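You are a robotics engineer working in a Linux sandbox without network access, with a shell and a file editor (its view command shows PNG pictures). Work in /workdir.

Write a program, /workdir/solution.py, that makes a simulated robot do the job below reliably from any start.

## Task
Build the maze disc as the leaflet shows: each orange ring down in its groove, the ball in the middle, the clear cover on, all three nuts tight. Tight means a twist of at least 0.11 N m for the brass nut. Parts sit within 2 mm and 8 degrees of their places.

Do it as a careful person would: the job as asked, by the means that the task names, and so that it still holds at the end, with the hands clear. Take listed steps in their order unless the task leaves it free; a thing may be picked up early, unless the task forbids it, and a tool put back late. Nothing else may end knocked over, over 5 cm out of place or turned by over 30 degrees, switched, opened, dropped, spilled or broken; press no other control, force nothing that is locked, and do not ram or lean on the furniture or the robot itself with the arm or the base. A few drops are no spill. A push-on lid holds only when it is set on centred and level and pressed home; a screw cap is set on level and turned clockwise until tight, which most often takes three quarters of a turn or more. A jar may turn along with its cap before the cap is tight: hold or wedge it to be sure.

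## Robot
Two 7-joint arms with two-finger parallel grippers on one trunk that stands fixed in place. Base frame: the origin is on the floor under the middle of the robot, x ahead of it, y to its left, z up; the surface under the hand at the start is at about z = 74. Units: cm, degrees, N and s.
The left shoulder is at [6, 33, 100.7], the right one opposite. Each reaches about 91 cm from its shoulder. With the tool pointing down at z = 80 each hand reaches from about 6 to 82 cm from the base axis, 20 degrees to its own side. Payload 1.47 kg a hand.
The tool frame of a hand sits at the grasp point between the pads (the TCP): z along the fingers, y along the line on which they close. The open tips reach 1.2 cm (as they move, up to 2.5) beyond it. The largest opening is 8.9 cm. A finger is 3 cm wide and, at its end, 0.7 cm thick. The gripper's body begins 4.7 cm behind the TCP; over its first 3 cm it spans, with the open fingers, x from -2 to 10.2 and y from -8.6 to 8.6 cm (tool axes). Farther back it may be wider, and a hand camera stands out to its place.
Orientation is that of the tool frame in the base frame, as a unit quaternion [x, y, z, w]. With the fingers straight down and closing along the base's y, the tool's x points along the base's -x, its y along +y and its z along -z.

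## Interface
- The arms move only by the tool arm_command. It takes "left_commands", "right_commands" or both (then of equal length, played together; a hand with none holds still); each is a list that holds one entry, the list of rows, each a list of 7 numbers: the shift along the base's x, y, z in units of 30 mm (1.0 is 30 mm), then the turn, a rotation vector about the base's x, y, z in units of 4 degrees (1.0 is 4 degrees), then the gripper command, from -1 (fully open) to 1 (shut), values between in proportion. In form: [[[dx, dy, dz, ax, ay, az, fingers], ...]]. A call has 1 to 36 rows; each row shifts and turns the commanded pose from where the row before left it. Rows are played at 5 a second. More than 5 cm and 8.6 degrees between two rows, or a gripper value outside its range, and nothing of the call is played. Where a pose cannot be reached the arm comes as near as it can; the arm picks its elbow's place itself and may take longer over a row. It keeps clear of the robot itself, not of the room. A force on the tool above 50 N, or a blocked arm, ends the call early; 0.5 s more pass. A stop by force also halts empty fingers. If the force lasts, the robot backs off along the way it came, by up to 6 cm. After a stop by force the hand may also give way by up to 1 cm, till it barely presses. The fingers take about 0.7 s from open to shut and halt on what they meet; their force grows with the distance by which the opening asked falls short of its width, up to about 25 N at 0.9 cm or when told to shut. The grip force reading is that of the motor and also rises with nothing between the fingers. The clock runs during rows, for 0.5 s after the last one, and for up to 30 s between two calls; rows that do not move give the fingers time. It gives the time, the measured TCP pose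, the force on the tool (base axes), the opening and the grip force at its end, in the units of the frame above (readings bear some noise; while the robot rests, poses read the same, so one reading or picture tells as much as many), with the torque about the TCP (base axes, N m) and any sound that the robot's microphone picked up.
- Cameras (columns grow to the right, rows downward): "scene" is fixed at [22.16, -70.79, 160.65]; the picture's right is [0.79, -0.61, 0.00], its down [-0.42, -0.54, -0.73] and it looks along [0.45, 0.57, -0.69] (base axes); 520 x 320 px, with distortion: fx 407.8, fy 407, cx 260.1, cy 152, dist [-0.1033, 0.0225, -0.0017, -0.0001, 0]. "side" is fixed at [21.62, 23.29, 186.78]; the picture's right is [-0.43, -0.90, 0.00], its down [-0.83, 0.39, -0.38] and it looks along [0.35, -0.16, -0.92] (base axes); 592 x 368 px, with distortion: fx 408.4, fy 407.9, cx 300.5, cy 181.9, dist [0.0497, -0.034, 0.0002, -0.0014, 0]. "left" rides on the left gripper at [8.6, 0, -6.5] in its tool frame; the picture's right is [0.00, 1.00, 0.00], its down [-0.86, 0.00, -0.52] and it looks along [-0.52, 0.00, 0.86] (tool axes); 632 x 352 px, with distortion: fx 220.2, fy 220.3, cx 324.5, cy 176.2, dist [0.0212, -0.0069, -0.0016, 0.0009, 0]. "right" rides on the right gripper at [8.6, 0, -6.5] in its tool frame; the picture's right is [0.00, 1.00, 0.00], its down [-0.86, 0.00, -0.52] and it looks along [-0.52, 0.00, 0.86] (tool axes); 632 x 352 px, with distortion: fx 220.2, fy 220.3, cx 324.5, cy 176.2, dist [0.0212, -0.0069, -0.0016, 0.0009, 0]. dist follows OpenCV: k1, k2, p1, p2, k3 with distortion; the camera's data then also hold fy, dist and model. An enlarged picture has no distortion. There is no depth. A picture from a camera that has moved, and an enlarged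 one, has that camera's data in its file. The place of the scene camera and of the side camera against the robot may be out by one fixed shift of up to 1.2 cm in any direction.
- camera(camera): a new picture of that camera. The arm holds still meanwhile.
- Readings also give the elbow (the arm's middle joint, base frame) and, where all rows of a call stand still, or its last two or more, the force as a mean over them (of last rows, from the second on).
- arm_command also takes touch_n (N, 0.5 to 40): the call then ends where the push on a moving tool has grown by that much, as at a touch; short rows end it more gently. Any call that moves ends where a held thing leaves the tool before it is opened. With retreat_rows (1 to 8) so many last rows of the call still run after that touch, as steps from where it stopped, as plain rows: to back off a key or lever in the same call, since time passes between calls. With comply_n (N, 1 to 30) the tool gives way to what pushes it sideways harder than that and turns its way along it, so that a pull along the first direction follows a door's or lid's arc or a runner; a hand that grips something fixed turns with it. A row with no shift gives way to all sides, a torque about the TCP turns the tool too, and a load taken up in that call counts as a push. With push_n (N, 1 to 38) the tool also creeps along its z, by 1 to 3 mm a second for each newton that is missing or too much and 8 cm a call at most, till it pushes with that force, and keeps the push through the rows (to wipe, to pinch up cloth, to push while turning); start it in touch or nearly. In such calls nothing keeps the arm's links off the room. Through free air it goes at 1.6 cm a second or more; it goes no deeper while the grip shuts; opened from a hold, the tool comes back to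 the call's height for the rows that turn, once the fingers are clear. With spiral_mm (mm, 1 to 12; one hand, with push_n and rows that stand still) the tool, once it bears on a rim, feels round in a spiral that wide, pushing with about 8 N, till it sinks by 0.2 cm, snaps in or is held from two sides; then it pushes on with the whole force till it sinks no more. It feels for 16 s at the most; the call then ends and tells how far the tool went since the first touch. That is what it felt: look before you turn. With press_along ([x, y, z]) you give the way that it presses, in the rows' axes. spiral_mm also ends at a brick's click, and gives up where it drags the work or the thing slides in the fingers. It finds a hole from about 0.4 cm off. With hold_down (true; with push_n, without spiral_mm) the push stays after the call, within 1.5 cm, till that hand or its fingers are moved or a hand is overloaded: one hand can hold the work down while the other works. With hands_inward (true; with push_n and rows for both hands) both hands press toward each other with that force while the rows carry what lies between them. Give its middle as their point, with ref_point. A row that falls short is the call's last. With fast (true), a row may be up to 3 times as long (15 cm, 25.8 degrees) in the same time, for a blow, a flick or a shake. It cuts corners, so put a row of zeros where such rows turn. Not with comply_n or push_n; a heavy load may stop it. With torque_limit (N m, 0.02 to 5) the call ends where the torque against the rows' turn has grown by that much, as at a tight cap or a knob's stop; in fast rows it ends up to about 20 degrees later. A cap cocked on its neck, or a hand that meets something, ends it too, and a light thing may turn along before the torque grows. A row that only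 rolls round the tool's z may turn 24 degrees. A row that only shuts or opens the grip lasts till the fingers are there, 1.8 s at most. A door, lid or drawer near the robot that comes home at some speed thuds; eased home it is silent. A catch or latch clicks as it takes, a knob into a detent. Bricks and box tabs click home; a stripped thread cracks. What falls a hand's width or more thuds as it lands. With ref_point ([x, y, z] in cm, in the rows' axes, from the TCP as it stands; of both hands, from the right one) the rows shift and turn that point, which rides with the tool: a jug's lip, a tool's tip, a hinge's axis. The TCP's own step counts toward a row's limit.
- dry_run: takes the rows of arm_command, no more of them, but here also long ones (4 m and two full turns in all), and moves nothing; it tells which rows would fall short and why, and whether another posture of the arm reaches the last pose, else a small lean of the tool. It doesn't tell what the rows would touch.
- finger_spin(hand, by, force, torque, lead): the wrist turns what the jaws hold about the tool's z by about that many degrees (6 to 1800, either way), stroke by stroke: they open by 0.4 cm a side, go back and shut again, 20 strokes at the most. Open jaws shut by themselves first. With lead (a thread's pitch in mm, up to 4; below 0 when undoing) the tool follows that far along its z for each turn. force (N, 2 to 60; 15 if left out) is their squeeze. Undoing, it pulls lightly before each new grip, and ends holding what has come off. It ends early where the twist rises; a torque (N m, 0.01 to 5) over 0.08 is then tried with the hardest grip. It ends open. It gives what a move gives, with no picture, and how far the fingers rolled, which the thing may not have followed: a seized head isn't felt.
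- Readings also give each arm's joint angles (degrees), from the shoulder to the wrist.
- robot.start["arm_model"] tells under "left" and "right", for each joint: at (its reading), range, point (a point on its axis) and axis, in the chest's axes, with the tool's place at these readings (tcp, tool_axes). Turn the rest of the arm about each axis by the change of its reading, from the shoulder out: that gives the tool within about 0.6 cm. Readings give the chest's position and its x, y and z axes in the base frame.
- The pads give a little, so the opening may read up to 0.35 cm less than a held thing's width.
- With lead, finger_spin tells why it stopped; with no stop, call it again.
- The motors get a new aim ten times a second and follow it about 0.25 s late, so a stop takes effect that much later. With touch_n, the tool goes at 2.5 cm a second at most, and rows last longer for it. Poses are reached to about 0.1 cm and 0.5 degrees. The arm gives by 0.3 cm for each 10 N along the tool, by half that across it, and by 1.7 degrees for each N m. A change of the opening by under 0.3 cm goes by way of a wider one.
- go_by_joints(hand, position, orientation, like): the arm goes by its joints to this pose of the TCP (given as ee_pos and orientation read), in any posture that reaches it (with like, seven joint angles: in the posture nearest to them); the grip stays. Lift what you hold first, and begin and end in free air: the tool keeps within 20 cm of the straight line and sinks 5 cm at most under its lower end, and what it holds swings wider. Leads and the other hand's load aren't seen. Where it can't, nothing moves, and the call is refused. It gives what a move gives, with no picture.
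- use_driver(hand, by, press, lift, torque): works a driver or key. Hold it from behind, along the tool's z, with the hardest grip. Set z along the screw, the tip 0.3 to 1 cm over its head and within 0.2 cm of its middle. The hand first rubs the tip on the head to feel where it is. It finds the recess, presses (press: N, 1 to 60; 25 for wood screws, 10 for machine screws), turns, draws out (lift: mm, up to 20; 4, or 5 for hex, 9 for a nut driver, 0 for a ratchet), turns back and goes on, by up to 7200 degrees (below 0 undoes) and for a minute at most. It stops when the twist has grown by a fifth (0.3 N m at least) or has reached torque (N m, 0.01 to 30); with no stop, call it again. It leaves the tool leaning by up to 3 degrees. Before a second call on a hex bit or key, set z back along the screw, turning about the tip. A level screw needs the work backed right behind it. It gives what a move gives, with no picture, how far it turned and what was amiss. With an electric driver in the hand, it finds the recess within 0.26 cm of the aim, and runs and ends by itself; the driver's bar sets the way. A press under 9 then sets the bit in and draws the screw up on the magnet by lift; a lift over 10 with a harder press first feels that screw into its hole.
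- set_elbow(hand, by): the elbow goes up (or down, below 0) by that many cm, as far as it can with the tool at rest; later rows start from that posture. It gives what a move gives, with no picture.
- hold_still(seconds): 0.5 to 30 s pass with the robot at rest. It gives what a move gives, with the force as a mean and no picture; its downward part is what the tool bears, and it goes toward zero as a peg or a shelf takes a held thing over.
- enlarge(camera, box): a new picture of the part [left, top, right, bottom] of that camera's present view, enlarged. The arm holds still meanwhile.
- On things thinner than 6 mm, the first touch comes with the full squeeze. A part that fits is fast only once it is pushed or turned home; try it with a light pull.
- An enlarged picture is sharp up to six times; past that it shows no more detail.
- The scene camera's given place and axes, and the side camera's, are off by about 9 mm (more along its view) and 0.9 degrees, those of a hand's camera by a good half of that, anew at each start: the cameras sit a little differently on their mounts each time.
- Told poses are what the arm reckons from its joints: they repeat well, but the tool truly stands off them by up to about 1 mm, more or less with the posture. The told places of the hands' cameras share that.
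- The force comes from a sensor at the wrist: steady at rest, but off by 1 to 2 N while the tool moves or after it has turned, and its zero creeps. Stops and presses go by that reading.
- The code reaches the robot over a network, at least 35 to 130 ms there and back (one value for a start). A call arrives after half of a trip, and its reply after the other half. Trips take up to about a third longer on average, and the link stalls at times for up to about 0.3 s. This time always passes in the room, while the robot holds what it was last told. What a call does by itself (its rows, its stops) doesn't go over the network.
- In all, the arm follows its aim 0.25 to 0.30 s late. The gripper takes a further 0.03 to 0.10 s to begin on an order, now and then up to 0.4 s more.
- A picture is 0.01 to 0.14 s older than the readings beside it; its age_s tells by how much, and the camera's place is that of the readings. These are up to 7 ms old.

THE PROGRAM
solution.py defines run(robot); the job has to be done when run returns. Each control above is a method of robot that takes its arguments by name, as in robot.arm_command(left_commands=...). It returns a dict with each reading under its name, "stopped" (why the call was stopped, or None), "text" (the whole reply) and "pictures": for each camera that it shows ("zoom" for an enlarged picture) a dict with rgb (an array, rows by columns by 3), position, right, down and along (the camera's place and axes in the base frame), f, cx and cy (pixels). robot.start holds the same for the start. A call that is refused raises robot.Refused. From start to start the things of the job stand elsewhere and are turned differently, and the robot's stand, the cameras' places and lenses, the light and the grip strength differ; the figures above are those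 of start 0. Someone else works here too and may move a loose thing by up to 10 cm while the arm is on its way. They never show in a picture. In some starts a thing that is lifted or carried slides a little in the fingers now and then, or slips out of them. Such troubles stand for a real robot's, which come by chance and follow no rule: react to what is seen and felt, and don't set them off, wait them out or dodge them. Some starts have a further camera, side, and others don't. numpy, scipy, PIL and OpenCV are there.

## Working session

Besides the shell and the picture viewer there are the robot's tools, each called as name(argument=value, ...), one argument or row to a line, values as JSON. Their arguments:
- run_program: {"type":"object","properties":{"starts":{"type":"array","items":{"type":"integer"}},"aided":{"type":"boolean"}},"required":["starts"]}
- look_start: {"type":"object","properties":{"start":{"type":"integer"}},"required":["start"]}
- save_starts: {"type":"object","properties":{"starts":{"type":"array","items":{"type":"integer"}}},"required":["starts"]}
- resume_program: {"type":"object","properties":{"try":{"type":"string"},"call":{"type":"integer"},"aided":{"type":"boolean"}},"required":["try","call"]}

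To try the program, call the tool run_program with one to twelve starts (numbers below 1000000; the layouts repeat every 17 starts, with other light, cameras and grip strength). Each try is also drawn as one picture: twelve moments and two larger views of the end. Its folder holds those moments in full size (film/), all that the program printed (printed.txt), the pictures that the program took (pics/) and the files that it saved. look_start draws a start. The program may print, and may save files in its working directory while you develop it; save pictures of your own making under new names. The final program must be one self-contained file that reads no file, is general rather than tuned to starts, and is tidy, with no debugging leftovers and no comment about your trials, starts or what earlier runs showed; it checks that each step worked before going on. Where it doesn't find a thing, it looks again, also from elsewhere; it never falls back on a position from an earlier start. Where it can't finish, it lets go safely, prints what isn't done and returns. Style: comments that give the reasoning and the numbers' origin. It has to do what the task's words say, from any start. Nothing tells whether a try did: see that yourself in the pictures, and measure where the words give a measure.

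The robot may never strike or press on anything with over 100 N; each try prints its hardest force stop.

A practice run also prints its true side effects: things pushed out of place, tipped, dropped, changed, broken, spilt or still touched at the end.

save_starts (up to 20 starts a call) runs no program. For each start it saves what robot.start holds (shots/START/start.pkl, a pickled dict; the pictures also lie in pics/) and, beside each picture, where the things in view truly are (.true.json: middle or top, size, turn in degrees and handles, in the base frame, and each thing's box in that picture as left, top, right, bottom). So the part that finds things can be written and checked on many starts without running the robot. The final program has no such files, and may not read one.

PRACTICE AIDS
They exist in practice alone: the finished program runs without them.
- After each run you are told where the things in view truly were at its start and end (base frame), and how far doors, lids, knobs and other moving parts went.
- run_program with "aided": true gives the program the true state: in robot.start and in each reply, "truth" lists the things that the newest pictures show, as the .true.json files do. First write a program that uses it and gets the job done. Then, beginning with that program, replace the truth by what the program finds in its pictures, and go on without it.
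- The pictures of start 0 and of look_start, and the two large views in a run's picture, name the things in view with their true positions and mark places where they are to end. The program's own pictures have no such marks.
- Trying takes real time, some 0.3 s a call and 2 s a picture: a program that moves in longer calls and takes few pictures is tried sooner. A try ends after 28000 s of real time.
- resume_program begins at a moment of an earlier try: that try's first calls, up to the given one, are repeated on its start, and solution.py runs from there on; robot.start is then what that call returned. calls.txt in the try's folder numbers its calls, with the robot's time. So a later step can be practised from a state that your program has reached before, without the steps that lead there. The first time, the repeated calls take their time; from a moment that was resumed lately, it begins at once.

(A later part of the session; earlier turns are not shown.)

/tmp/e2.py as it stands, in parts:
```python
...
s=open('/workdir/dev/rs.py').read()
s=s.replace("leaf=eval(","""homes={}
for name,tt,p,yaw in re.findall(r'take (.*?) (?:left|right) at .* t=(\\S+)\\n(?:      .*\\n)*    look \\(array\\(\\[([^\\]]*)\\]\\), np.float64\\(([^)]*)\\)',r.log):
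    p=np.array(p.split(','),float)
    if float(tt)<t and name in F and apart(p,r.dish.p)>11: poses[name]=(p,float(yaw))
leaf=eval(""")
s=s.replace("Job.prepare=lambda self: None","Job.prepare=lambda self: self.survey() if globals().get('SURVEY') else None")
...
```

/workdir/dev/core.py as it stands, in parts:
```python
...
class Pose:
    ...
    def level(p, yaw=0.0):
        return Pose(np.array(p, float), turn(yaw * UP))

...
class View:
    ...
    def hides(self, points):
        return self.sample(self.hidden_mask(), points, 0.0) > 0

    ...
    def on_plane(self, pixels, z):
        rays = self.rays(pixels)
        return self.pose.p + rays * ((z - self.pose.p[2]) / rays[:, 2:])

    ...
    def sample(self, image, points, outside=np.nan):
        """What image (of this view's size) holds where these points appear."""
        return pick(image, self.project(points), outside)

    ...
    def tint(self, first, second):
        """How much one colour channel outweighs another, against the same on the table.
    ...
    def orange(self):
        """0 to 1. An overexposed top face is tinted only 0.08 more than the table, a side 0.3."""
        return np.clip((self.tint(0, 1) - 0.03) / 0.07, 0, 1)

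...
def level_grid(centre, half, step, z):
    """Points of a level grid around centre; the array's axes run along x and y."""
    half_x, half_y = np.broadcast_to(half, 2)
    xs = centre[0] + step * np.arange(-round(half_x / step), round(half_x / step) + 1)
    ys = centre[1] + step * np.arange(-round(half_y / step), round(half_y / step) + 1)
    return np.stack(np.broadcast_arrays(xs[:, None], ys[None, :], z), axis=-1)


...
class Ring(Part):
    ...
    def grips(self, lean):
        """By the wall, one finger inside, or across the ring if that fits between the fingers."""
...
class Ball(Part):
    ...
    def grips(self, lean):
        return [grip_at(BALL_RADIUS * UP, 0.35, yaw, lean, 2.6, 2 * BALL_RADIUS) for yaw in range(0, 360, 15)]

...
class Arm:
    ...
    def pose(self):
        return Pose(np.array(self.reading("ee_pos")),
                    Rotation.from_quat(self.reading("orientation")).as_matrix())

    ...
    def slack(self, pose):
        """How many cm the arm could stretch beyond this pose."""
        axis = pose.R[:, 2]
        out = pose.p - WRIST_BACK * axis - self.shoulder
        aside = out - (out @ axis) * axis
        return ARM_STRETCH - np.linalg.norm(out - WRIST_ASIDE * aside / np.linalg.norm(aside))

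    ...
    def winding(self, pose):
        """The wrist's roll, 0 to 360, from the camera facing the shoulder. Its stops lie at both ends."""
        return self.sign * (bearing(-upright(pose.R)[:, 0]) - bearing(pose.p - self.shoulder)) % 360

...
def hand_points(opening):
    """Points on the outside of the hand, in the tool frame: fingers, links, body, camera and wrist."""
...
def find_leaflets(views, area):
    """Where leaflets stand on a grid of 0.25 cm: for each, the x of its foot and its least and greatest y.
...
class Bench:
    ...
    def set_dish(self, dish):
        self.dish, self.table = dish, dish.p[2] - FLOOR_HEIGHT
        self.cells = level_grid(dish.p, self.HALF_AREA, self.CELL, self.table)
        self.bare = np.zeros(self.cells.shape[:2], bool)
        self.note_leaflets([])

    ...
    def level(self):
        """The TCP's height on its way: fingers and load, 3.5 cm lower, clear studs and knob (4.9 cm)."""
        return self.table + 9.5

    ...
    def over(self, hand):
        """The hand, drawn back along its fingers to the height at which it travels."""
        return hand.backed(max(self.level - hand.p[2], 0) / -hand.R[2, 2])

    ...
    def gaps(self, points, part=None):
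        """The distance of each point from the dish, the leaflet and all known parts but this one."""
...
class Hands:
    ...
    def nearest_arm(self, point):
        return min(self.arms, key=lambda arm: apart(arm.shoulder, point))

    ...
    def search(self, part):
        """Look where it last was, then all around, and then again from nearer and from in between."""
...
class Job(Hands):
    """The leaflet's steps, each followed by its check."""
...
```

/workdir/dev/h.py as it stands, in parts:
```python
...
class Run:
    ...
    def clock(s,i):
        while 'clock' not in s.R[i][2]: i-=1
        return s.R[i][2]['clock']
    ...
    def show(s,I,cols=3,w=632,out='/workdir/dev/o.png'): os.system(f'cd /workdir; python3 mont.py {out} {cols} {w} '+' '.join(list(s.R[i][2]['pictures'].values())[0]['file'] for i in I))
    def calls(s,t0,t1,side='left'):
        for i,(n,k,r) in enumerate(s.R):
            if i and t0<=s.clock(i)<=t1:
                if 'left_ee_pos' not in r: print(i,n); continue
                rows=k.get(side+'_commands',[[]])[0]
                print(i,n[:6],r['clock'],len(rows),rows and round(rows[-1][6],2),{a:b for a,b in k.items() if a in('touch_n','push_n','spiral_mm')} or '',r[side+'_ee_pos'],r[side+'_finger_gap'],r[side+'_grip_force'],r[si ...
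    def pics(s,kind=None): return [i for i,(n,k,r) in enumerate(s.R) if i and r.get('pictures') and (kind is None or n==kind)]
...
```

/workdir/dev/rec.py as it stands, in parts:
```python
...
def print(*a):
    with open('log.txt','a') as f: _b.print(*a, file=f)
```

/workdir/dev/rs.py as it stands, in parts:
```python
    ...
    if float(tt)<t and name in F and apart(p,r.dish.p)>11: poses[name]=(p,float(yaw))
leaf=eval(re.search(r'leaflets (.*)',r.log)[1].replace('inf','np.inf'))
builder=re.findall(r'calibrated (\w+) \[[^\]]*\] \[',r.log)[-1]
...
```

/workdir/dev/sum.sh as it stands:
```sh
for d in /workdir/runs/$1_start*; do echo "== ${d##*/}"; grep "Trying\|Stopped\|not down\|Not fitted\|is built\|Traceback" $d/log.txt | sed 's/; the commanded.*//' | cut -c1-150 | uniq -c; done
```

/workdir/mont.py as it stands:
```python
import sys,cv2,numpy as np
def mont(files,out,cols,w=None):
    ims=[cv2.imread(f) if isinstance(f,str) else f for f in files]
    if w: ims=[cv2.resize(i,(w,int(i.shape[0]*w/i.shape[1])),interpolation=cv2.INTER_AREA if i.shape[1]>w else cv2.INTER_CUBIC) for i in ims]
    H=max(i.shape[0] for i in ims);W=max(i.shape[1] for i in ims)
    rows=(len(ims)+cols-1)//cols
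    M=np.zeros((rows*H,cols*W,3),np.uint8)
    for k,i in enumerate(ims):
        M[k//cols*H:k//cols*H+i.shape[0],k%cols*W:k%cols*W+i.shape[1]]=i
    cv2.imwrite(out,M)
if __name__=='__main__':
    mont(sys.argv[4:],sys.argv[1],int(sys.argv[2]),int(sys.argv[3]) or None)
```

run_program(
  starts=[86,87,88,89,90,91,92,93,94,95],
)

```text
start 86: the program ran to its end; ended at 880 s after 411 calls; force stops 0; side effects: none; picture: runs/025_start86/film.png
truly, at the start (base frame, cm): smallest maze ring middle [55.3, -42.2, 74.9], turned -139.0 degrees; small maze ring middle [72.0, 31.0, 74.9], turned -57.0 degrees; large maze ring middle [83.4, -28.1, 74.9], turned 177.0 degrees; largest maze ring middle [51.5, -19.7, 74.9], turned 89.0 degrees; steel ball middle [69.3, -18.2, 74.6], turned -160.0 degrees; clear cover middle [52.0, 28.1, 76.1], turned 100.0 degrees; brass nut middle [47.2, -2.1, 74.7], turned -66.0 degrees; brass nut middle [85.7, 31.7, 74.7], turned -101.0 degrees; brass nut middle [73.1, 45.7, 74.7], turned 92.0 degrees; maze dish middle [60.5, 2.0, 76.4], turned -90.0 degrees; cover rest middle [56.4, 26.4, 74.6], turned -101.0 degrees
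truly, at the end (base frame, cm): smallest maze ring middle [60.0, 1.9, 76.0], turned -89.0 degrees; small maze ring middle [60.5, 2.0, 76.0], turned -90.0 degrees; large maze ring middle [60.5, 2.4, 76.0], turned -89.0 degrees; largest maze ring middle [60.6, 2.1, 76.0], turned -89.0 degrees; steel ball middle [60.5, 2.2, 75.9], turned -69.0 degrees; clear cover middle [60.5, 2.2, 78.0], turned 31.0 degrees; brass nut middle [70.0, 2.2, 78.0], turned -99.0 degrees; brass nut middle [85.7, 31.7, 74.7], turned -101.0 degrees; brass nut middle [73.1, 45.7, 74.7], turned 92.0 degrees; tower pole middle [55.0, 70.0, 76.9], turned -90.0 degrees; lamp module middle [56.0, 60.0, 76.1], turned -90.0 degrees; lamp module middle [67.0, 59.0, 76.1], turned -90.0 degrees; tower lid middle [67.0, 69.5, 74.8], turned -90.0 degrees

start 87: the program ran to its end; ended at 1119 s after 374 calls; force stops 0; side effects: none; picture: runs/025_start87/film.png
truly, at the start (base frame, cm): smallest maze ring middle [72.4, -11.7, 74.9], turned 87.0 degrees; small maze ring middle [84.2, 63.3, 74.9], turned -116.0 degrees; large maze ring middle [76.2, -23.7, 74.9], turned -75.0 degrees; largest maze ring middle [46.5, -6.6, 74.9], turned 129.0 degrees; steel ball middle [45.5, 13.0, 74.6], turned 35.0 degrees; clear cover middle [54.3, 44.3, 76.1], turned 161.0 degrees; brass nut middle [71.9, 48.4, 74.7], turned -61.0 degrees; brass nut middle [72.8, 62.1, 74.7], turned 83.0 degrees; brass nut middle [70.9, 37.8, 74.7], turned -164.0 degrees; maze dish middle [60.5, 17.0, 76.4], turned -90.0 degrees; ball holder middle [73.5, 1.0, 74.6], turned -90.0 degrees; cover rest middle [55.8, 45.8, 74.6], turned -99.0 degrees
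truly, at the end (base frame, cm): smallest maze ring middle [60.0, 16.9, 76.0], turned -91.0 degrees; small maze ring middle [60.5, 16.9, 76.0], turned -92.0 degrees; large maze ring middle [60.5, 17.5, 76.0], turned -91.0 degrees; largest maze ring middle [60.6, 17.1, 76.0], turned -91.0 degrees; steel ball middle [60.4, 17.2, 75.9], turned 4.0 degrees; clear cover middle [60.4, 17.0, 77.9], turned 149.0 degrees; brass nut middle [55.9, 25.3, 78.0], turned -154.0 degrees; brass nut middle [69.9, 17.0, 78.0], turned 15.0 degrees; brass nut middle [55.7, 9.0, 78.0], turned 70.0 degrees; lamp module middle [56.0, 75.0, 76.1], turned -90.0 degrees; tower pole middle [55.0, 85.0, 76.9], turned -90.0 degrees; cover rest middle [55.8, 45.8, 74.6], turned -99.0 degrees; lamp module middle [67.0, 74.0, 76.1], turned -90.0 degrees; tower lid middle [67.0, 84.5, 74.8], turned -90.0 degrees; peg carrier middle [40.5, -100.0, 78.5], turned -90.0 degrees

start 88: the program ran to its end; ended at 1219 s after 407 calls; force stops 0; side effects: none; picture: runs/025_start88/film.png
truly, at the start (base frame, cm): smallest maze ring middle [42.7, -33.7, 74.9], turned 126.0 degrees; small maze ring middle [71.7, 29.0, 74.9], turned -77.0 degrees; large maze ring middle [68.0, -39.3, 74.9], turned 98.0 degrees; largest maze ring middle [43.9, -19.2, 74.9], turned -78.0 degrees; steel ball middle [74.3, -4.5, 74.6], turned -175.0 degrees; clear cover middle [45.9, 31.3, 75.9], turned -68.0 degrees; brass nut middle [74.7, 41.4, 74.7], turned -150.0 degrees; brass nut middle [86.5, 30.3, 74.7], turned 128.0 degrees; brass nut middle [66.5, 17.5, 74.7], turned 125.0 degrees; cover rest middle [53.8, 26.9, 74.6], turned -95.0 degrees; maze dish middle [60.5, 2.0, 76.4],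 turned -90.0 degrees; ball holder middle [73.5, -14.0, 74.6], turned -90.0 degrees
truly, at the end (base frame, cm): smallest maze ring middle [60.0, 1.9, 76.0], turned -89.0 degrees; small maze ring middle [60.5, 2.0, 76.0], turned -90.0 degrees; large maze ring middle [60.5, 2.5, 76.0], turned -90.0 degrees; largest maze ring middle [60.6, 2.1, 76.0], turned -90.0 degrees; steel ball middle [60.5, 2.0, 75.9], turned -175.0 degrees; clear cover middle [60.5, 2.1, 77.9], turned -90.0 degrees; brass nut middle [55.8, -6.1, 78.0], turned 113.0 degrees; brass nut middle [55.7, 10.2, 78.0], turned 4.0 degrees; brass nut middle [69.9, 2.1, 78.0], turned 25.0 degrees; tower pole middle [55.0, 70.0, 76.9], turned -90.0 degrees; lamp module middle [56.0, 60.0, 76.1], turned -90.0 degrees; lamp module middle [67.0, 59.0, 76.1], turned -90.0 degrees; tower lid middle [67.0, 69.5, 74.8], turned -90.0 degrees

start 89: the program ran to its end; ended at 1226 s after 419 calls; force stops 0; side effects: none; picture: runs/025_start89/film.png
truly, at the start (base frame, cm): smallest maze ring middle [65.2, -31.5, 74.9], turned -142.0 degrees; small maze ring middle [89.2, 35.3, 74.9], turned -16.0 degrees; large maze ring middle [85.2, -29.0, 74.9], turned 136.0 degrees; largest maze ring middle [49.3, -28.8, 74.9], turned -62.0 degrees; steel ball middle [72.9, -7.3, 74.6], turned -151.0 degrees; clear cover middle [47.7, 24.4, 76.0], turned 1.0 degrees; brass nut middle [64.7, 16.8, 74.7], turned -70.0 degrees; brass nut middle [70.5, 20.2, 74.7], turned -43.0 degrees; brass nut middle [62.8, 35.9, 74.7], turned -88.0 degrees; cover rest middle [55.7, 25.6, 74.6], turned -88.0 degrees; maze dish middle [60.5, 2.0, 76.4], turned -90.0 degrees
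truly, at the end (base frame, cm): smallest maze ring middle [60.0, 1.9, 76.0], turned -90.0 degrees; small maze ring middle [60.4, 1.9, 76.0], turned -91.0 degrees; large maze ring middle [60.4, 2.4, 76.0], turned -91.0 degrees; largest maze ring middle [60.6, 2.0, 76.0], turned -91.0 degrees; steel ball middle [60.4, 2.2, 75.9], turned -153.0 degrees; clear cover middle [60.4, 2.0, 77.9], turned 29.0 degrees; brass nut middle [69.9, 1.9, 78.0], turned 96.0 degrees; brass nut middle [55.7, -6.1, 78.0], turned -78.0 degrees; brass nut middle [55.8, 10.2, 78.0], turned -95.0 degrees; tower pole middle [55.0, 70.0, 76.9], turned -90.0 degrees; lamp module middle [56.0, 60.0, 76.1], turned -90.0 degrees; lamp module middle [67.0, 59.0, 76.1], turned -90.0 degrees; tower lid middle [67.0, 69.5, 74.8], turned -90.0 degrees

start 90: the program ran to its end; ended at 1231 s after 446 calls; force stops 0; side effects: none; picture: runs/025_start90/film.png
truly, at the start (base frame, cm): smallest maze ring middle [54.4, -19.5, 74.9], turned -78.0 degrees; small maze ring middle [83.2, 46.4, 74.9], turned 179.0 degrees; large maze ring middle [70.2, -26.4, 74.9], turned -82.0 degrees; largest maze ring middle [43.3, -7.2, 74.9], turned -90.0 degrees; steel ball middle [73.9, 16.4, 74.6], turned 1.0 degrees; clear cover middle [46.4, 39.2, 75.8], turned 49.0 degrees; brass nut middle [71.2, 27.6, 74.7], turned -13.0 degrees; brass nut middle [72.2, 35.6, 74.7], turned -33.0 degrees; brass nut middle [67.8, 41.5, 74.7], turned -38.0 degrees; cover rest middle [56.1, 39.8, 74.6], turned -82.0 degrees; maze dish middle [60.5, 12.0, 76.4], turned -90.0 degrees; ball holder middle [73.5, -4.0, 74.6], turned -90.0 degrees
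truly, at the end (base frame, cm): smallest maze ring middle [60.0, 11.9, 76.0], turned -89.0 degrees; small maze ring middle [60.5, 11.9, 76.0], turned -91.0 degrees; large maze ring middle [60.5, 12.4, 76.0], turned -90.0 degrees; largest maze ring middle [60.6, 12.1, 76.0], turned -90.0 degrees; steel ball middle [60.3, 12.0, 75.9], turned -61.0 degrees; clear cover middle [60.4, 12.1, 77.9], turned 30.0 degrees; brass nut middle [55.7, 3.8, 78.0], turned -33.0 degrees; brass nut middle [55.7, 20.2, 78.0], turned -127.0 degrees; brass nut middle [69.9, 12.0, 78.0], turned -78.0 degrees; lamp module middle [56.0, 70.0, 76.1], turned -90.0 degrees; lamp module middle [67.0, 69.0, 76.1], turned -90.0 degrees; cover rest middle [56.1, 39.9, 74.6], turned -82.0 degrees; tower lid middle [67.0, 79.5, 74.8], turned -90.0 degrees

start 91: the program ran to its end; ended at 1114 s after 378 calls; force stops 0; side effects: none; picture: runs/025_start91/film.png
truly, at the start (base frame, cm): smallest maze ring middle [55.4, -28.6, 74.9], turned 71.0 degrees; small maze ring middle [85.8, 57.8, 74.9], turned -109.0 degrees; large maze ring middle [73.5, -18.6, 74.9], turned -1.0 degrees; largest maze ring middle [43.7, -9.1, 74.9], turned 168.0 degrees; steel ball middle [55.5, -1.0, 74.6], turned 166.0 degrees; clear cover middle [50.5, 36.6, 75.8], turned -92.0 degrees; brass nut middle [75.5, 30.8, 74.7], turned -119.0 degrees; brass nut middle [70.5, 40.6, 74.7], turned 5.0 degrees; brass nut middle [80.6, 35.7, 74.7], turned -62.0 degrees; lamp module middle [56.0, 70.0, 76.1], turned -90.0 degrees; tower pole middle [55.0, 80.0, 76.9], turned -90.0 degrees; maze dish middle [60.5, 12.0, 76.4], turned -90.0 degrees; ball holder middle [73.5, -4.0, 74.6], turned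 -90.0 degrees; lamp module middle [67.0, 69.0, 76.1], turned -90.0 degrees
truly, at the end (base frame, cm): smallest maze ring middle [60.0, 11.9, 76.0], turned -90.0 degrees; small maze ring middle [60.5, 11.9, 76.0], turned -89.0 degrees; large maze ring middle [60.5, 12.4, 76.0], turned -88.0 degrees; largest maze ring middle [60.6, 12.1, 76.0], turned -89.0 degrees; steel ball middle [60.5, 12.1, 75.9], turned -105.0 degrees; clear cover middle [60.5, 12.1, 77.9], turned -89.0 degrees; brass nut middle [69.9, 12.2, 78.0], turned 171.0 degrees; brass nut middle [55.9, 3.8, 78.0], turned -90.0 degrees; brass nut middle [55.6, 20.1, 78.0], turned -63.0 degrees; lamp module middle [56.0, 70.0, 76.1], turned -90.0 degrees; tower pole middle [55.0, 80.0, 76.9], turned -90.0 degrees; lamp module middle [67.0, 69.0, 76.1], turned -90.0 degrees; tower lid middle [67.0, 79.5, 74.8], turned -90.0 degrees

start 92: the program ran to its end; ended at 1174 s after 423 calls; force stops 0; side effects: none; picture: runs/025_start92/film.png
truly, at the start (base frame, cm): smallest maze ring middle [42.4, -28.7, 74.9], turned 6.0 degrees; small maze ring middle [84.1, 58.2, 74.9], turned -87.0 degrees; large maze ring middle [80.0, -24.3, 74.9], turned -95.0 degrees; largest maze ring middle [49.5, -11.7, 74.9], turned 141.0 degrees; steel ball middle [75.1, 19.1, 74.6], turned -61.0 degrees; clear cover middle [48.3, 42.7, 76.1], turned 139.0 degrees; brass nut middle [45.6, 9.3, 74.7], turned -38.0 degrees; brass nut middle [75.0, 37.9, 74.7], turned -144.0 degrees; brass nut middle [67.4, 37.0, 74.7], turned 104.0 degrees; maze dish middle [60.5, 12.0, 76.4], turned -90.0 degrees; cover rest middle [52.8, 35.2, 74.6], turned -99.0 degrees; ball holder middle [73.5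, -4.0, 74.6], turned -90.0 degrees; leaflet middle [89.1, 12.0, 87.3], turned -90.0 degrees
truly, at the end (base frame, cm): smallest maze ring middle [60.0, 11.9, 76.0], turned -90.0 degrees; small maze ring middle [60.5, 11.9, 76.0], turned -90.0 degrees; large maze ring middle [60.4, 12.4, 76.0], turned -91.0 degrees; largest maze ring middle [60.6, 12.0, 76.0], turned -90.0 degrees; steel ball middle [60.5, 12.0, 75.9], turned -33.0 degrees; clear cover middle [60.4, 11.9, 77.9], turned 149.0 degrees; brass nut middle [69.9, 11.8, 78.0], turned -107.0 degrees; brass nut middle [55.9, 20.3, 78.0], turned 175.0 degrees; brass nut middle [55.6, 3.9, 78.0], turned 7.0 degrees; lamp module middle [56.0, 70.0, 76.1], turned -90.0 degrees; tower pole middle [55.0, 80.0, 76.9], turned -90.0 degrees; lamp module middle [67.0, 69.0, 76.1], turned -90.0 degrees; tower lid middle [67.0, 79.5, 74.8], turned -90.0 degrees; cover rest middle [52.8, 35.2, 74.6], turned -99.0 degrees

start 93: the program ran to its end; ended at 1551 s after 734 calls; force stops 0; side effects: none; picture: runs/025_start93/film.png
truly, at the start (base frame, cm): smallest maze ring middle [60.3, -30.2, 74.9], turned -53.0 degrees; small maze ring middle [74.4, 47.8, 74.9], turned 94.0 degrees; large maze ring middle [84.0, -25.2, 74.9], turned -157.0 degrees; largest maze ring middle [56.3, -11.2, 74.9], turned -74.0 degrees; steel ball middle [68.2, -9.3, 74.6], turned -169.0 degrees; clear cover middle [54.4, 42.8, 76.1], turned 21.0 degrees; brass nut middle [70.6, 36.5, 74.7], turned -110.0 degrees; brass nut middle [83.0, 50.0, 74.7], turned -147.0 degrees; brass nut middle [76.1, 37.7, 74.7], turned -153.0 degrees; cover rest middle [56.4, 45.1, 74.6], turned -64.0 degrees; lamp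 module middle [61.0, 75.0, 76.1], turned -90.0 degrees; tower pole middle [60.0, 85.0, 76.9], turned -90.0 degrees
truly, at the end (base frame, cm):

start 94: the program ran to its end; ended at 1151 s after 396 calls; force stops 0; side effects: none; picture: runs/025_start94/film.png
truly, at the start (base frame, cm): smallest maze ring middle [54.2, -32.8, 74.9], turned -61.0 degrees; small maze ring middle [73.9, 52.1, 74.9], turned -117.0 degrees; large maze ring middle [75.6, -23.3, 74.9], turned -89.0 degrees; largest maze ring middle [50.7, -13.3, 74.9], turned -63.0 degrees; steel ball middle [55.1, -25.9, 74.6], turned -139.0 degrees; clear cover middle [44.3, 37.7, 76.1], turned 8.0 degrees; brass nut middle [63.4, 26.3, 74.7], turned -69.0 degrees; brass nut middle [44.9, 12.2, 74.7], turned -64.0 degrees; brass nut middle [76.7, 38.0, 74.7], turned 109.0 degrees; maze dish middle [60.5, 12.0, 76.4], turned -90.0 degrees; cover rest middle [48.9, 37.3, 74.6], turned -89.0 degrees
truly, at the end (base frame, cm): smallest maze ring middle [60.0, 11.9, 76.0], turned -89.0 degrees; small maze ring middle [60.5, 11.9, 76.0], turned -90.0 degrees; large maze ring middle [60.5, 12.4, 76.0], turned -90.0 degrees; largest maze ring middle [60.6, 12.1, 76.0], turned -90.0 degrees; steel ball middle [60.4, 12.0, 75.9], turned -79.0 degrees; clear cover middle [60.3, 12.1, 77.9], turned 30.0 degrees; brass nut middle [55.7, 20.2, 78.0], turned 169.0 degrees; brass nut middle [69.9, 12.0, 78.0], turned -104.0 degrees; brass nut middle [55.7, 3.8, 78.0], turned 45.0 degrees; lamp module middle [56.0, 70.0, 76.1], turned -90.0 degrees; lamp module middle [67.0, 69.0, 76.1], turned -90.0 degrees; cover rest middle [48.9, 37.3, 74.6], turned -89.0 degrees

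start 95: the program ran to its end; ended at 1126 s after 377 calls; force stops 0; side effects: none; picture: runs/025_start95/film.png
truly, at the start (base frame, cm): smallest maze ring middle [70.1, -35.2, 74.9], turned 165.0 degrees; small maze ring middle [79.2, 47.1, 74.9], turned 25.0 degrees; large maze ring middle [56.2, -42.0, 74.9], turned -117.0 degrees; largest maze ring middle [58.6, -20.7, 74.9], turned -55.0 degrees; steel ball middle [74.2, -24.2, 74.6], turned 126.0 degrees; clear cover middle [55.8, 28.7, 76.1], turned 105.0 degrees; brass nut middle [75.4, 31.9, 74.7], turned -153.0 degrees; brass nut middle [72.3, 16.2, 74.7], turned -54.0 degrees; brass nut middle [43.6, 11.1, 74.7], turned -20.0 degrees; maze dish middle [60.5, 2.0, 76.4], turned -90.0 degrees; cover rest middle [60.6, 23.9, 74.6], turned -94.0 degrees; ball holder middle [73.5, -14.0, 74.6], turned -90.0 degrees
truly, at the end (base frame, cm): smallest maze ring middle [60.0, 1.9, 76.0], turned -89.0 degrees; small maze ring middle [60.5, 1.9, 76.0], turned -91.0 degrees; large maze ring middle [60.4, 2.4, 76.0], turned -90.0 degrees; largest maze ring middle [60.6, 2.1, 76.0], turned -90.0 degrees; steel ball middle [60.6, 2.0, 75.9], turned 125.0 degrees; clear cover middle [60.3, 1.9, 77.9], turned 150.0 degrees; brass nut middle [55.7, 10.2, 78.0], turned -127.0 degrees; brass nut middle [55.8, -6.2, 78.0], turned -60.0 degrees; brass nut middle [69.9, 2.1, 78.0], turned -58.0 degrees; tower pole middle [55.0, 70.0, 76.9], turned -90.0 degrees; lamp module middle [56.0, 60.0, 76.1], turned -90.0 degrees; lamp module middle [67.0, 59.0, 76.1], turned -90.0 degrees; tower lid middle [67.0, 69.5, 74.8], turned -90.0 degrees
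```

```bash
cd /workdir; bash dev/sum.sh 025; grep -h "    ball \[" runs/025_*/log.txt | tr -d '\n'; echo; grep -A14 "take nut 2" runs/025_start86/log.txt | cut -c1-170 | head -60
```

```text
== 025_start86
     12 Trying again: no hand can get at the nut 2.
      1 Stopped: the nut 2 could not be fitted in twelve attempts.
      1 Not fitted: nut 2, nut 3.
== 025_start87
      1 The maze disc is built and its nuts are tight.
== 025_start88
      1 Trying again: the nut 2 has slid in the fingers.
      1 The maze disc is built and its nuts are tight.
== 025_start89
      1 The maze disc is built and its nuts are tight.
== 025_start90
      1 Trying again: the fingers did not close on the smallest ring.
      1 Trying again: the right hand did not get to its aim (stopped in row 5 (right hand): the held thing left the tool
      1 Trying again: the cover does not drop over the studs.
      1 The maze disc is built and its nuts are tight.
== 025_start91
      1 The maze disc is built and its nuts are tight.
== 025_start92
      1 Trying again: the ball is not in the middle.
      1 The maze disc is built and its nuts are tight.
== 025_start93
      1 Trying again: the small ring cannot be put in as it is held.
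      1 Trying again: the fingers did not close on the nut 2.
      1 Trying again: the left hand did not get to its aim (stopped in row 20 (left hand): the held thing left the tool
      6 Trying again: it is unclear how the nut 2 sits in the fingers.
      1 Trying again: the nut 2 has slid in the fingers.
      3 Trying again: it is unclear how the nut 2 sits in the fingers.
      1 Stopped: the nut 2 could not be fitted in twelve attempts.
      1 Not fitted: nut 2, nut 3.
== 025_start94
      1 Trying again: the left hand did not get to its aim (stopped in row 15 (left hand): the held thing left the tool
      1 The maze disc is built and its nuts are tight.
== 025_start95
      1 The maze disc is built and its nuts are tight.
    ball [-0.6  0.6  0. ]    ball [-0.6 -0.   0. ]    ball [-0.3 -0.   0. ]    ball [-0.6  0.3  0. ]    ball [-0.6  0.   0. ]    ball [-0.3 -0.3  0. ]    ball [ 0.  -1.2  0. ]    ball [0.6 0.  0. ]    ball [-0.   0.6  0. ]    ball [-0.6 -0.3  0. ]    ball [ 0.6 -0.6  0. ]
```

```bash
cd /workdir && grep -v "settle\|share\|identify.*None\|confirm\|   grip" runs/025_start93/log.txt | cut -c1-190 | head -60
```

```text
  dish [66.  13.2 75.5] 0.99999994
  calibrated left [ 0.13  0.33 -1.18 -0.26  0.14  0.28] [65.48 17.05 75.47] -0.24932416342852173 0.9894894894894894
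  calibrated right [-0.19  0.23 -0.39 -0.11  0.09  0.02]
    identify largest ring [ 56.13 -11.15  73.97] (array([ 56.11, -11.26,  73.98]), np.float64(85.6), np.float64(0.0))
    identify ball [68.13 -9.2  73.97] (array([68.19, -9.4 , 73.97]), np.float64(0.0), np.float64(0.0))
      cover 0.50070643 0.9936102236421726 [54.32 42.75 75.41] 0.33647768798867095
    identify cover [54.33 43.   74.97] (array([54.32, 42.75, 75.41]), np.float64(0.0), np.float64(0.3))
    identify nut 1 [71.13 35.8  73.97] (array([70.56, 36.35, 73.97]), np.float64(-0.0), np.float64(0.0))
    identify small ring [74.38 47.65 73.97] (array([74.39, 47.66, 74.01]), np.float64(-16.2), np.float64(0.0))
    identify nut 2 [83.08 50.05 73.97] (array([82.99, 50.06, 73.97]), np.float64(0.0), np.float64(0.0))
    identify nut 3 [76.03 37.75 73.97] (array([76.13, 37.79, 73.97]), np.float64(-0.0), np.float64(0.0))
    identify large ring [ 83.68 -25.4   73.97] (array([ 83.62, -25.55,  74.06]), np.float64(-136.7), np.float64(0.1))
    identify smallest ring [ 60.43 -30.05  73.97] (array([ 60.47, -30.06,  73.98]), np.float64(37.1), np.float64(0.0))
  survey [('largest ring', array([ 56.11, -11.26,  73.98])), ('large ring', array([ 83.62, -25.55,  74.06])), ('small ring', array([74.39, 47.66, 74.01])), ('smallest ring', array([ 60.47, -
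  leaflets [[81.0, -5.0, 40.0], [81.0, 77.0, 87.0], [81.0, -inf, -53.0], [81.0, 87.0, inf]]
  take largest ring left at [ 49.15 -13.19  77.68] lean 0 winding 153 slack 9.3 t=153.9
    look (array([ 56.17, -11.26,  74.01]), np.float64(85.4), np.float64(0.0), array([ 0.54, -0.02,  0.29])) [ 35.1  40.5  15.9  82.9 -11.8  58.3 -20.9]
    gauge [-0.59  0.18 -0.11] [0.1  0.15 0.07]
    dish [-0.22 -0.47 -0.1  -0.   -0.   -0.  ] 1.0
    touch [ 0.43 -0.06 -0.48 -0.    0.06  0.  ] [0.0, 0.7, 0.0]
    circle 0.05 None [ 0.7  -0.26 -3.35] [-1.2, 0.3, 4.5]
    check largest ring [ 0.48 -0.04 -0.5 ] [ 0.02 -0.02  0.08] -0.46 0.99
FITTED largest ring t=205.0
  take large ring right at [ 80.03 -21.64  77.51] lean -20 winding 145 slack 4.1 t=224.8
    look (array([ 83.61, -25.51,  74.09]), np.float64(-136.6), np.float64(0.0), array([-0.02,  0.39,  0.31])) [  9.6  50.1  -7.2  70.4  24.7  46.1 -52.7]
  put down large ring [49.48 -2.95 73.97] -106
  take large ring left at [44.2  -2.41 77.68] lean 0 winding 127 slack 20.4 t=252.5
    look (array([49.48, -2.81, 74.  ]), np.float64(-104.6), np.float64(0.0), array([0.  , 1.42, 0.26])) [ 28.2  19.9  15.7 115.2  -7.8  45.9 -47.5]
    gauge [-0.11 -0.15  0.06] [0.37 0.32 0.1 ]
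    dish [ 0.34  0.13 -0.03  0.   -0.   -0.03] 0.9960552268244576
    touch [ 0.45 -0.25 -0.4   0.41  0.1  -0.01] [-0.1, -0.1, 0.7]
    circle 0.05 None [ 0.68 -0.31 -3.34] [-0.9, -0.1, 4.4]
    check largest ring [ 0.12  0.27 -0.32] [0.06 0.1  0.06] -0.17 0.99
    check large ring [-0.54 -0.35 -0.56] [-0.07 -0.09 -0.08] -0.46 0.99
FITTED large ring t=303.8
  take small ring left at [74.39 47.66 76.98] lean 0 winding 272 slack 2.5 t=306.2
    look (array([74.44, 47.65, 74.05]), np.float64(-16.1), np.float64(0.0), array([ 0.53, -0.1 ,  0.42])) [  0.   58.9 -25.3  53.3  22.7  71.6  82.3]
    gauge [ 0.3  -0.08 -0.6 ] [-0.37  0.11 -0.09]
    gauge [-0.88  2.42 -0.56] [-1.03  0.1   3.35]
    gauge [0.39 0.39 5.04] [-1.81 -0.67  4.55]
Trying again: the small ring cannot be put in as it is held.
  put down small ring [74.44 47.65 73.97] -16
  take small ring left at [74.44 47.65 76.94] lean 0 winding 212 slack 2.5 t=366.0
    look (array([74.45, 47.71, 74.04]), np.float64(-15.9), np.float64(0.0), array([0.14, 0.58, 0.71])) [ -5.3  58.2 -14.3  51.5  12.9  71.5  26.5]
    gauge [ 0.27 -0.16  1.14] [-0.4  -0.15  0.  ]
    dish [-0.56  0.49  0.08 -0.01 -0.    0.08] 0.9936708860759493
    touch [ 0.34 -0.76 -0.27  0.09  0.02  0.07] [-0.2, -0.2, 1.0]
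    circle 0.05 None [ 0.87 -0.62 -3.37] [-2.7, 0.8, 6.0]
    check largest ring [-0.12 -0.47 -0.42] [0.11 0.06 0.01] -0.25 0.99
    check large ring [ 0.12  0.07 -0.71] [-0.04  0.02 -0.18] -0.67 1.0
    check small ring [-0.83  0.03 -0.66] [-0.13 -0.07 -0.29] -0.57 0.99
FITTED small ring t=408.7
  take smallest ring right at [ 60.47 -30.06  77.84] lean 0 winding 126 slack 17.9 t=425.2
    look (array([ 60.54, -29.99,  74.  ]), np.float64(37.0), np.float64(0.0), array([0.64, 0.67, 0.25])) [ 21.4  24.7 -20.1 108.9  11.1  48.3 -61.6]
  put down smallest ring [47.48 -4.95 73.97] 68
  take smallest ring left at [47.48 -4.95 77.84] lean 0 winding 310 slack 16.2 t=448.9
    look (array([47.54, -4.74, 73.98]), np.float64(68.0), np.float64(0.0), array([0.56, 2.1 , 0.08])) [ 34.3  26.5   9.2 104.3  -5.4  49.9 134. ]
    gauge [ 0.06 -0.13  0.11] [-0.02  0.71 -0.22]
    dish [ 0.84 -0.26 -0.02  0.    0.    0.02] 1.0
    touch [ 0.2  -0.67 -0.52  0.14 -0.1   0.2 ] [0.5, -0.4, 0.2]
```

```bash
cd /workdir && grep "leaflets" runs/025_start86/log.txt; grep -o "('nut.*" runs/025_start86/log.txt | head -1; grep -A6 "FITTED nut 1" runs/025_start86/log.txt | cut -c1-150; echo; sed -n '/FITTED nut 1/,$p' runs/025_start93/log.txt | grep -v "settle" | cut -c1-170 | head -60
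```

```text
  leaflets [[77.0, 62.0, 72.0], [79.0, -17.0, 29.0], [77.0, -inf, -68.0], [77.0, 72.0, inf]]
('nut 1', array([47.23, -2.15, 73.99])), ('nut 2', array([85.7 , 31.67, 73.99])), ('nut 3', array([73.15, 45.68, 74.  ]))] 141.4
FITTED nut 1 t=744.3
Trying again: no hand can get at the nut 2.
      nut share 0.9962969
    identify nut 2 [85.85 31.67 73.99] (array([85.73, 31.72, 73.99]), np.float64(-0.0), np.float64(0.0))
Trying again: no hand can get at the nut 2.
      nut share 0.9955239
    identify nut 2 [85.73 31.72 73.99] (array([85.71, 31.74, 73.99]), np.float64(0.0), np.float64(0.0))

FITTED nut 1 t=796.2
  take nut 2 left at [83.04 50.07 77.16] lean -20 winding 183 slack 1.5 t=805.2
      nut share 0.98516846
    look (array([83.02, 50.07, 73.97]), np.float64(-0.0), np.float64(0.0), array([0.38, 0.07, 0.02])) [-13.9  55.3   2.7  62.5  -4.1  42.3   4.7]
    grip False 0.0 2.0 19.1 [-0.14 -0.08 -0.01]
Trying again: the fingers did not close on the nut 2.
  take nut 2 left at [82.71 50.15 77.13] lean -30 winding 152 slack 3.6 t=825.4
      nut share 0.18856499
    look None [-22.4  49.7   8.6  76.   18.6  30.3 -47.3]
      nut share 0.9972402
    identify nut 2 [84.82 57.87 73.97] (array([84.83, 57.71, 73.97]), np.float64(0.0), np.float64(0.0))
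  take nut 2 left at [84.15 57.53 77.05] lean -40 winding 178 slack 3.9 t=838.7
      nut share 0.9932772
    look (array([84.84, 57.73, 73.97]), np.float64(-0.0), np.float64(0.0), array([0.15, 0.18, 0.02])) [-12.5  48.4  -4.3  86.   24.    6.3 -21.9]
    grip False 1.96 2.0 25.1 [-0.12 -0.41 -0.85]
  put down nut 2 [53.48 63.05 73.97] 15
Trying again: the left hand did not get to its aim (stopped in row 20 (left hand): the held thing left the tool; the commanded pose is now the measured one).
      nut share 0.21035954
    identify nut 2 [48.83 48.8  73.97] None
      nut share 0.9771451
    identify nut 2 [44.93 59.   73.97] (array([45.3 , 59.18, 73.97]), np.float64(0.0), np.float64(0.0))
  take nut 2 left at [45.3  59.18 77.01] lean 0 winding 176 slack 25.3 t=868.5
      nut share 0.6647842
    look None [ -0.3  13.9 -34.  126.   11.2  43.3 -11.9]
      nut share 0.98718476
    identify nut 2 [45.15 59.03 73.97] (array([45.2 , 59.04, 73.96]), np.float64(-0.0), np.float64(0.0))
  take nut 2 left at [45.2  59.04 77.  ] lean 0 winding 206 slack 25.4 t=878.9
      nut share 0.63756907
    look None [ -2.2  13.2 -32.2 126.7  10.7  42.8  18.1]
      nut share 0.9854609
    identify nut 2 [45.2  59.04 73.97] (array([45.22, 59.03, 73.96]), np.float64(0.0), np.float64(0.0))
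  take nut 2 left at [45.22 59.03 77.  ] lean 0 winding 146 slack 25.4 t=894.4
      nut share 0.7223255
    look (array([45.27, 59.07, 73.96]), np.float64(-0.0), np.float64(0.0), array([0.55, 0.36, 0.  ])) [ -2.   13.  -32.2 126.9  10.1  42.5 -41.2]
    grip False 1.96 2.0 24.9 [-0.19 -0.12 -0.02]
      nut aloft share 0.6271186440677966
      nut aloft share 0.6166666666666667
      nut aloft share 0.7
      nut aloft share 0.6833333333333333
Trying again: it is unclear how the nut 2 sits in the fingers.
  put down nut 2 [45.27 59.07 73.97] 0
  take nut 2 left at [45.27 59.07 77.01] lean 0 winding 236 slack 25.3 t=926.2
      nut share 0.5472088
    look None [  8.   15.2 -42.5 126.4  15.   43.3  45.5]
      nut share 0.97919863
    identify nut 2 [45.27 59.07 73.97] (array([45.23, 59.07, 73.96]), np.float64(0.0), np.float64(0.0))
  take nut 2 left at [45.23 59.07 77.  ] lean 0 winding 116 slack 25.4 t=941.4
      nut share 0.7233805
    look (array([45.25, 59.04, 73.96]), np.float64(-0.0), np.float64(0.0), array([ 0.25, -0.28,  0.01])) [-27.1  11.5  -6.6 126.5   2.1  42.1 -65.3]
    grip False 1.96 2.0 25.3 [-0.17  0.1  -0.42]
      nut aloft share 0.6885245901639344
      nut aloft share 0.5740740740740741
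      nut aloft share 0.5925925925925926
      nut aloft share 0.6885245901639344
Trying again: it is unclear how the nut 2 sits in the fingers.
  put down nut 2 [45.25 59.04 73.97] 0
  take nut 2 left at [45.25 59.04 77.01] lean 0 winding 266 slack 25.4 t=972.1
      nut share 0.5292799
    look None [-10.2  12.3 -23.8 126.7   7.2  42.4  81.2]
      nut share 0.9832078
```

```bash
cd /workdir/dev && cat > t.py <<'EOF'
from h import *
r=Run('025_start93')
I=[i for i in r.pics('enlarge') if 800<r.clock(i)<915]
print([(i,r.clock(i)) for i in I])
J=[I[0],I[3],I[6],I[7],I[-4],I[-3]]
r.show(J,cols=3,w=420)
r.calls(805,826)
EOF
python3 t.py | cut -c1-190
```

```text
[(345, 809.4), (357, 830.0), (360, 834.7), (364, 843.1), (377, 868.5), (378, 868.5), (380, 872.2), (383, 878.9), (385, 887.0), (388, 894.4), (390, 901.0), (396, 909.0), (398, 911.0), (400, 9
342 arm_co 805.2 30 -1.0  [56.75, 44.28, 94.01] 8.88 0.0 [0.1, 0.1, 0.6]  
343 camera
344 arm_co 809.4 16 0.28  [80.8, 49.47, 83.43] 3.2 0.1 [0.4, 0.5, 0.6]  
345 enlarge
346 arm_co 811.5 7 0.28  [82.54, 49.95, 78.58] 3.2 0.1 [0.2, 0.1, 0.9]  
347 arm_co 813.0 4 0.28 {'touch_n': 4} [83.1, 50.12, 77.32] 3.2 0.0 [-0.1, 0.4, 0.0]  
348 arm_co 814.0 2 0.28  [83.08, 50.07, 77.02] 3.2 0.1 [-0.4, 0.7, -0.5]  
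349 arm_co 815.0 2 0.28  [83.05, 50.07, 77.22] 3.2 0.0 [0.0, 0.2, -0.4]  
350 arm_co 816.6 3 1.0  [83.09, 50.09, 77.16] 0.0 19.1 [0.3, 0.5, -0.4]  
351 arm_co 818.2 3 0.28  [83.09, 50.09, 77.16] 3.2 0.1 [0.2, 0.4, -0.3]  
352 arm_co 820.4 8 0.28  [80.84, 49.56, 83.54] 3.2 0.1 [0.3, 0.2, -0.3]  
353 arm_co 821.4 0 []  [80.84, 49.55, 83.5] 3.2 0.2 [0.3, 0.1, -0.3]  
354 arm_co 825.4 16 -1.0  [56.76, 44.27, 93.91] 8.88 0.1 [0.1, 0.2, -0.1]  
355 camera
```

View /workdir/dev/o.png

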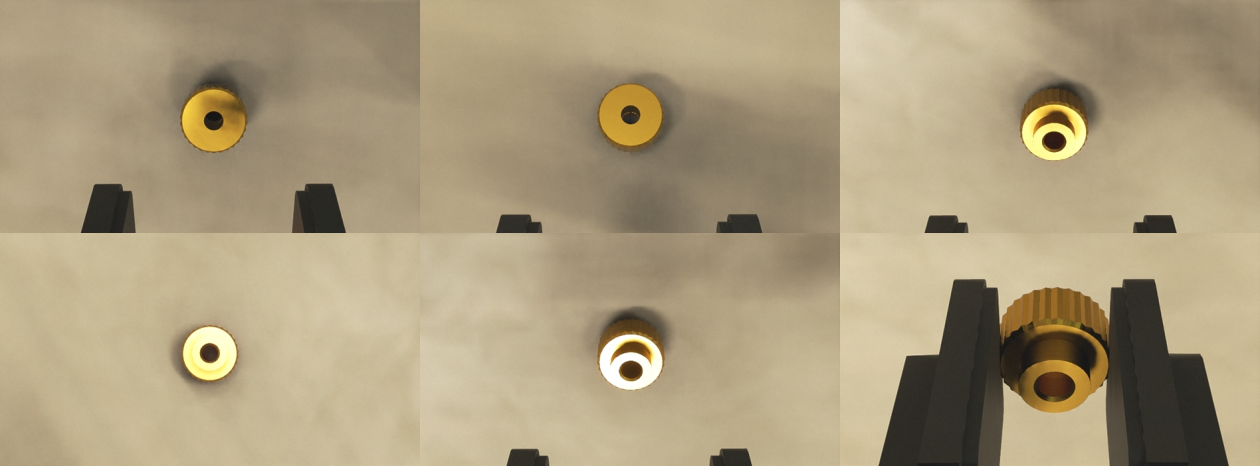

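```bash
cd /workdir/dev && cat > fake.py <<'EOF'
from h import *
class Fake:
    class Refused(Exception): pass
    def __init__(s,start): s.start=start
def job_of(run):
    r=Run(run); st=dict(r.R[0][2]); st['pictures']={k:{**p,'rgb':np.zeros((352,632,3),np.uint8)} for k,p in st['pictures'].items()}
    j=Job(Fake(st)); b=j.bench; b.set_dish(r.dish); b.leaflets=[tuple(l) for l in eval(re.search(r'leaflets (.*)',r.log)[1].replace('inf','np.inf'))]
    j.builder=j.nearest_arm(r.dish.p); return r,j
EOF
cat > t.py <<'EOF'
from fake import *
r,j=job_of('025_start86'); b=j.bench; n=b.nuts[1]; n.pose=Pose.level([85.7,31.67,73.99]); n.missing=False; a=j.builder
print(a.shoulder)
for lean in (-10,-20,-30,-40):
    for g in n.grips(lean):
        h=n.pose@g.hand; s=min(a.slack(h),a.slack(b.over(h)))
        if s>0.5:
            P=h(hand_points(g.opening)); G=b.gaps(P,n); print(lean,round(a.winding(h)),round(s,1),round(G.min(),2),hand_points(g.opening)[G.argmin()],P[G.argmin()])
I=[i for i in r.pics('camera') if r.clock(i)>744][:2]; r.show(I,cols=2)
EOF
python3 t.py; grep -h leaflets ../runs/025_*/log.txt | cut -c1-120
```

```text
[  5.99  32.99 100.7 ]
-20 181 0.6 0.0 [-1.5  2.7  1.7] [84.92 28.97 75.07]
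-30 136 0.8 0.0 [0.9 2.3 2.5] [85.28 28.84 75.44]
-30 151 2.7 0.0 [-0.3  5.2 -1.3] [82.03 27.79 78.14]
-30 166 3.8 0.0 [-1.5  5.2 -1.3] [82.15 27.24 77.54]
-30 181 4.1 0.0 [-1.5  2.7  1.7] [84.92 28.97 74.94]
-30 196 3.7 0.0 [-1.5  2.6  1.9] [85.72 28.98 74.76]
-30 211 2.5 0.0 [-1.5  2.7  1.7] [86.38 28.94 74.94]
-30 226 0.5 0.0 [-1.5  2.9  1.3] [87.06 28.93 75.28]
-40 136 2.7 0.0 [0.9 2.3 2.5] [85.2  28.92 75.73]
-40 151 5.1 0.0 [0.3 2.8 1.5] [84.73 29.   76.11]
-40 166 6.4 0.0 [-1.5  5.2 -1.3] [81.76 27.34 77.1 ]
-40 181 6.8 0.0 [-1.5  2.7  1.7] [84.94 28.97 74.8 ]
-40 196 6.3 0.0 [-1.5  2.6  1.9] [85.77 29.   74.65]
-40 211 4.8 0.0 [-1.5  2.7  1.7] [86.39 28.95 74.8 ]
-40 226 2.4 0.0 [-1.5  2.9  1.3] [87.03 28.9  75.11]
  leaflets [[77.0, 62.0, 72.0], [79.0, -17.0, 29.0], [77.0, -inf, -68.0], [77.0, 72.0, inf]]
  leaflets [[77.0, 77.0, 87.0], [77.0, -6.0, 39.0], [77.0, -inf, -53.0], [77.0, 87.0, inf]]
  leaflets [[76.0, 62.0, 72.0], [79.0, -23.0, 22.0], [76.0, -inf, -68.0], [76.0, 72.0, inf]]
  leaflets [[77.0, 62.0, 72.0], [79.0, -18.0, 27.0], [77.0, -inf, -68.0], [77.0, 72.0, inf]]
  leaflets [[76.0, 72.0, 82.0], [79.0, -11.0, 36.0], [76.0, -inf, -58.0], [76.0, 82.0, inf]]
  leaflets [[76.0, 72.0, 82.0], [79.0, -13.0, 34.0], [76.0, -inf, -58.0], [76.0, 82.0, inf]]
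  leaflets [[77.0, 72.0, 82.0], [79.0, -9.0, 36.0], [77.0, -inf, -58.0], [77.0, 82.0, inf]]
  leaflets [[81.0, -5.0, 40.0], [81.0, 77.0, 87.0], [81.0, -inf, -53.0], [81.0, 87.0, inf]]
  leaflets [[77.0, 72.0, 82.0], [79.0, -13.0, 33.0], [77.0, -inf, -58.0], [77.0, 82.0, inf]]
  leaflets [[77.0, 62.0, 72.0], [79.0, -17.0, 30.0], [77.0, -inf, -68.0], [77.0, 72.0, inf]]
```

View /workdir/dev/o.png

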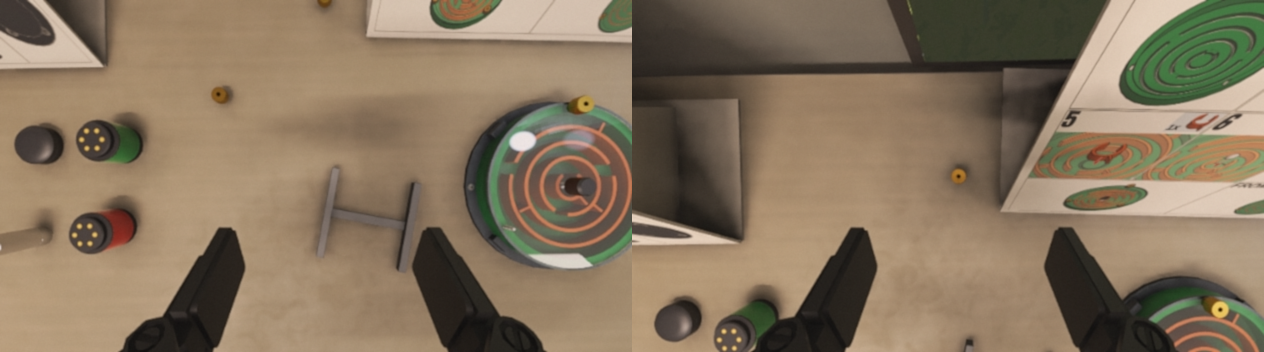

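```bash
cd /workdir/dev && cat > t.py <<'EOF'
from fake import *
r,j=job_of('025_start86'); b=j.bench
I=[i for i in r.pics('camera') if r.clock(i)>744][:2]
print(r.V(I[1]).on_plane([[369,212],[370,68],[326,176]],74), r.V(I[0]).on_plane([[366,37],[106,66]],74))
S=[i for i in r.pics('camera') if 60<r.clock(i)<142]; print(S)
area=level_grid(b.dish.p+[20,0,0],(8,70),.25,b.table); rows=[]
for i in S:
    v=r.V(i); im=np.nan_to_num(v.sample(v.rgb,area,0.))[::-1,::-1,::-1].astype(np.uint8).copy()
    light, blue = (ndimage.uniform_filter(v.sample(image, area, 0.0), 3) for image in (np.log(v.rgb[..., 2] + 20), v.tint(2, 0)))
    no_wood = v.hides(area) | (v.sample(v.orange(), area, 1.0) > 0.5)
    m=(light[4:] - light[:-4] > 0.06) & (blue[4:] - blue[:-4] > 0.02) & ~(no_wood[:-4] | no_wood[1:-3] | no_wood[2:-2])
    f=np.zeros(area.shape[:2],bool); f[2:-2]=ndimage.binary_opening(m,np.ones((1,32)))
    if f.any(): print(i,area[f][:,1].min(),area[f][:,1].max()); im[f[::-1,::-1]]=(255,0,255); rows.append(im)
print(find_leaflets([r.V(i) for i in S],area))
cv2.imwrite('o.png',cv2.resize(np.vstack(rows),None,fx=2,fy=2))
EOF
python3 t.py
```

```text
[[ 80.61  25.92  74.  ]
 [100.18  25.46  74.  ]
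 [ 85.68  31.72  74.  ]] [[81.04 26.02 74.  ]
 [77.68 61.24 74.  ]]
[30, 37, 44, 50, 56, 63, 67, 70]
44 7.5 17.75
50 -2.5 72.0
56 -17.5 27.0
63 -16.0 28.75
67 -15.0 11.5
[(np.float64(76.7), np.float64(61.75), np.float64(72.0)), (np.float64(78.7), np.float64(-17.5), np.float64(28.75)), (np.float64(76.7), -inf, np.float64(-68.0)), (np.float64(76.7), np.float64(72.0), inf)]
```

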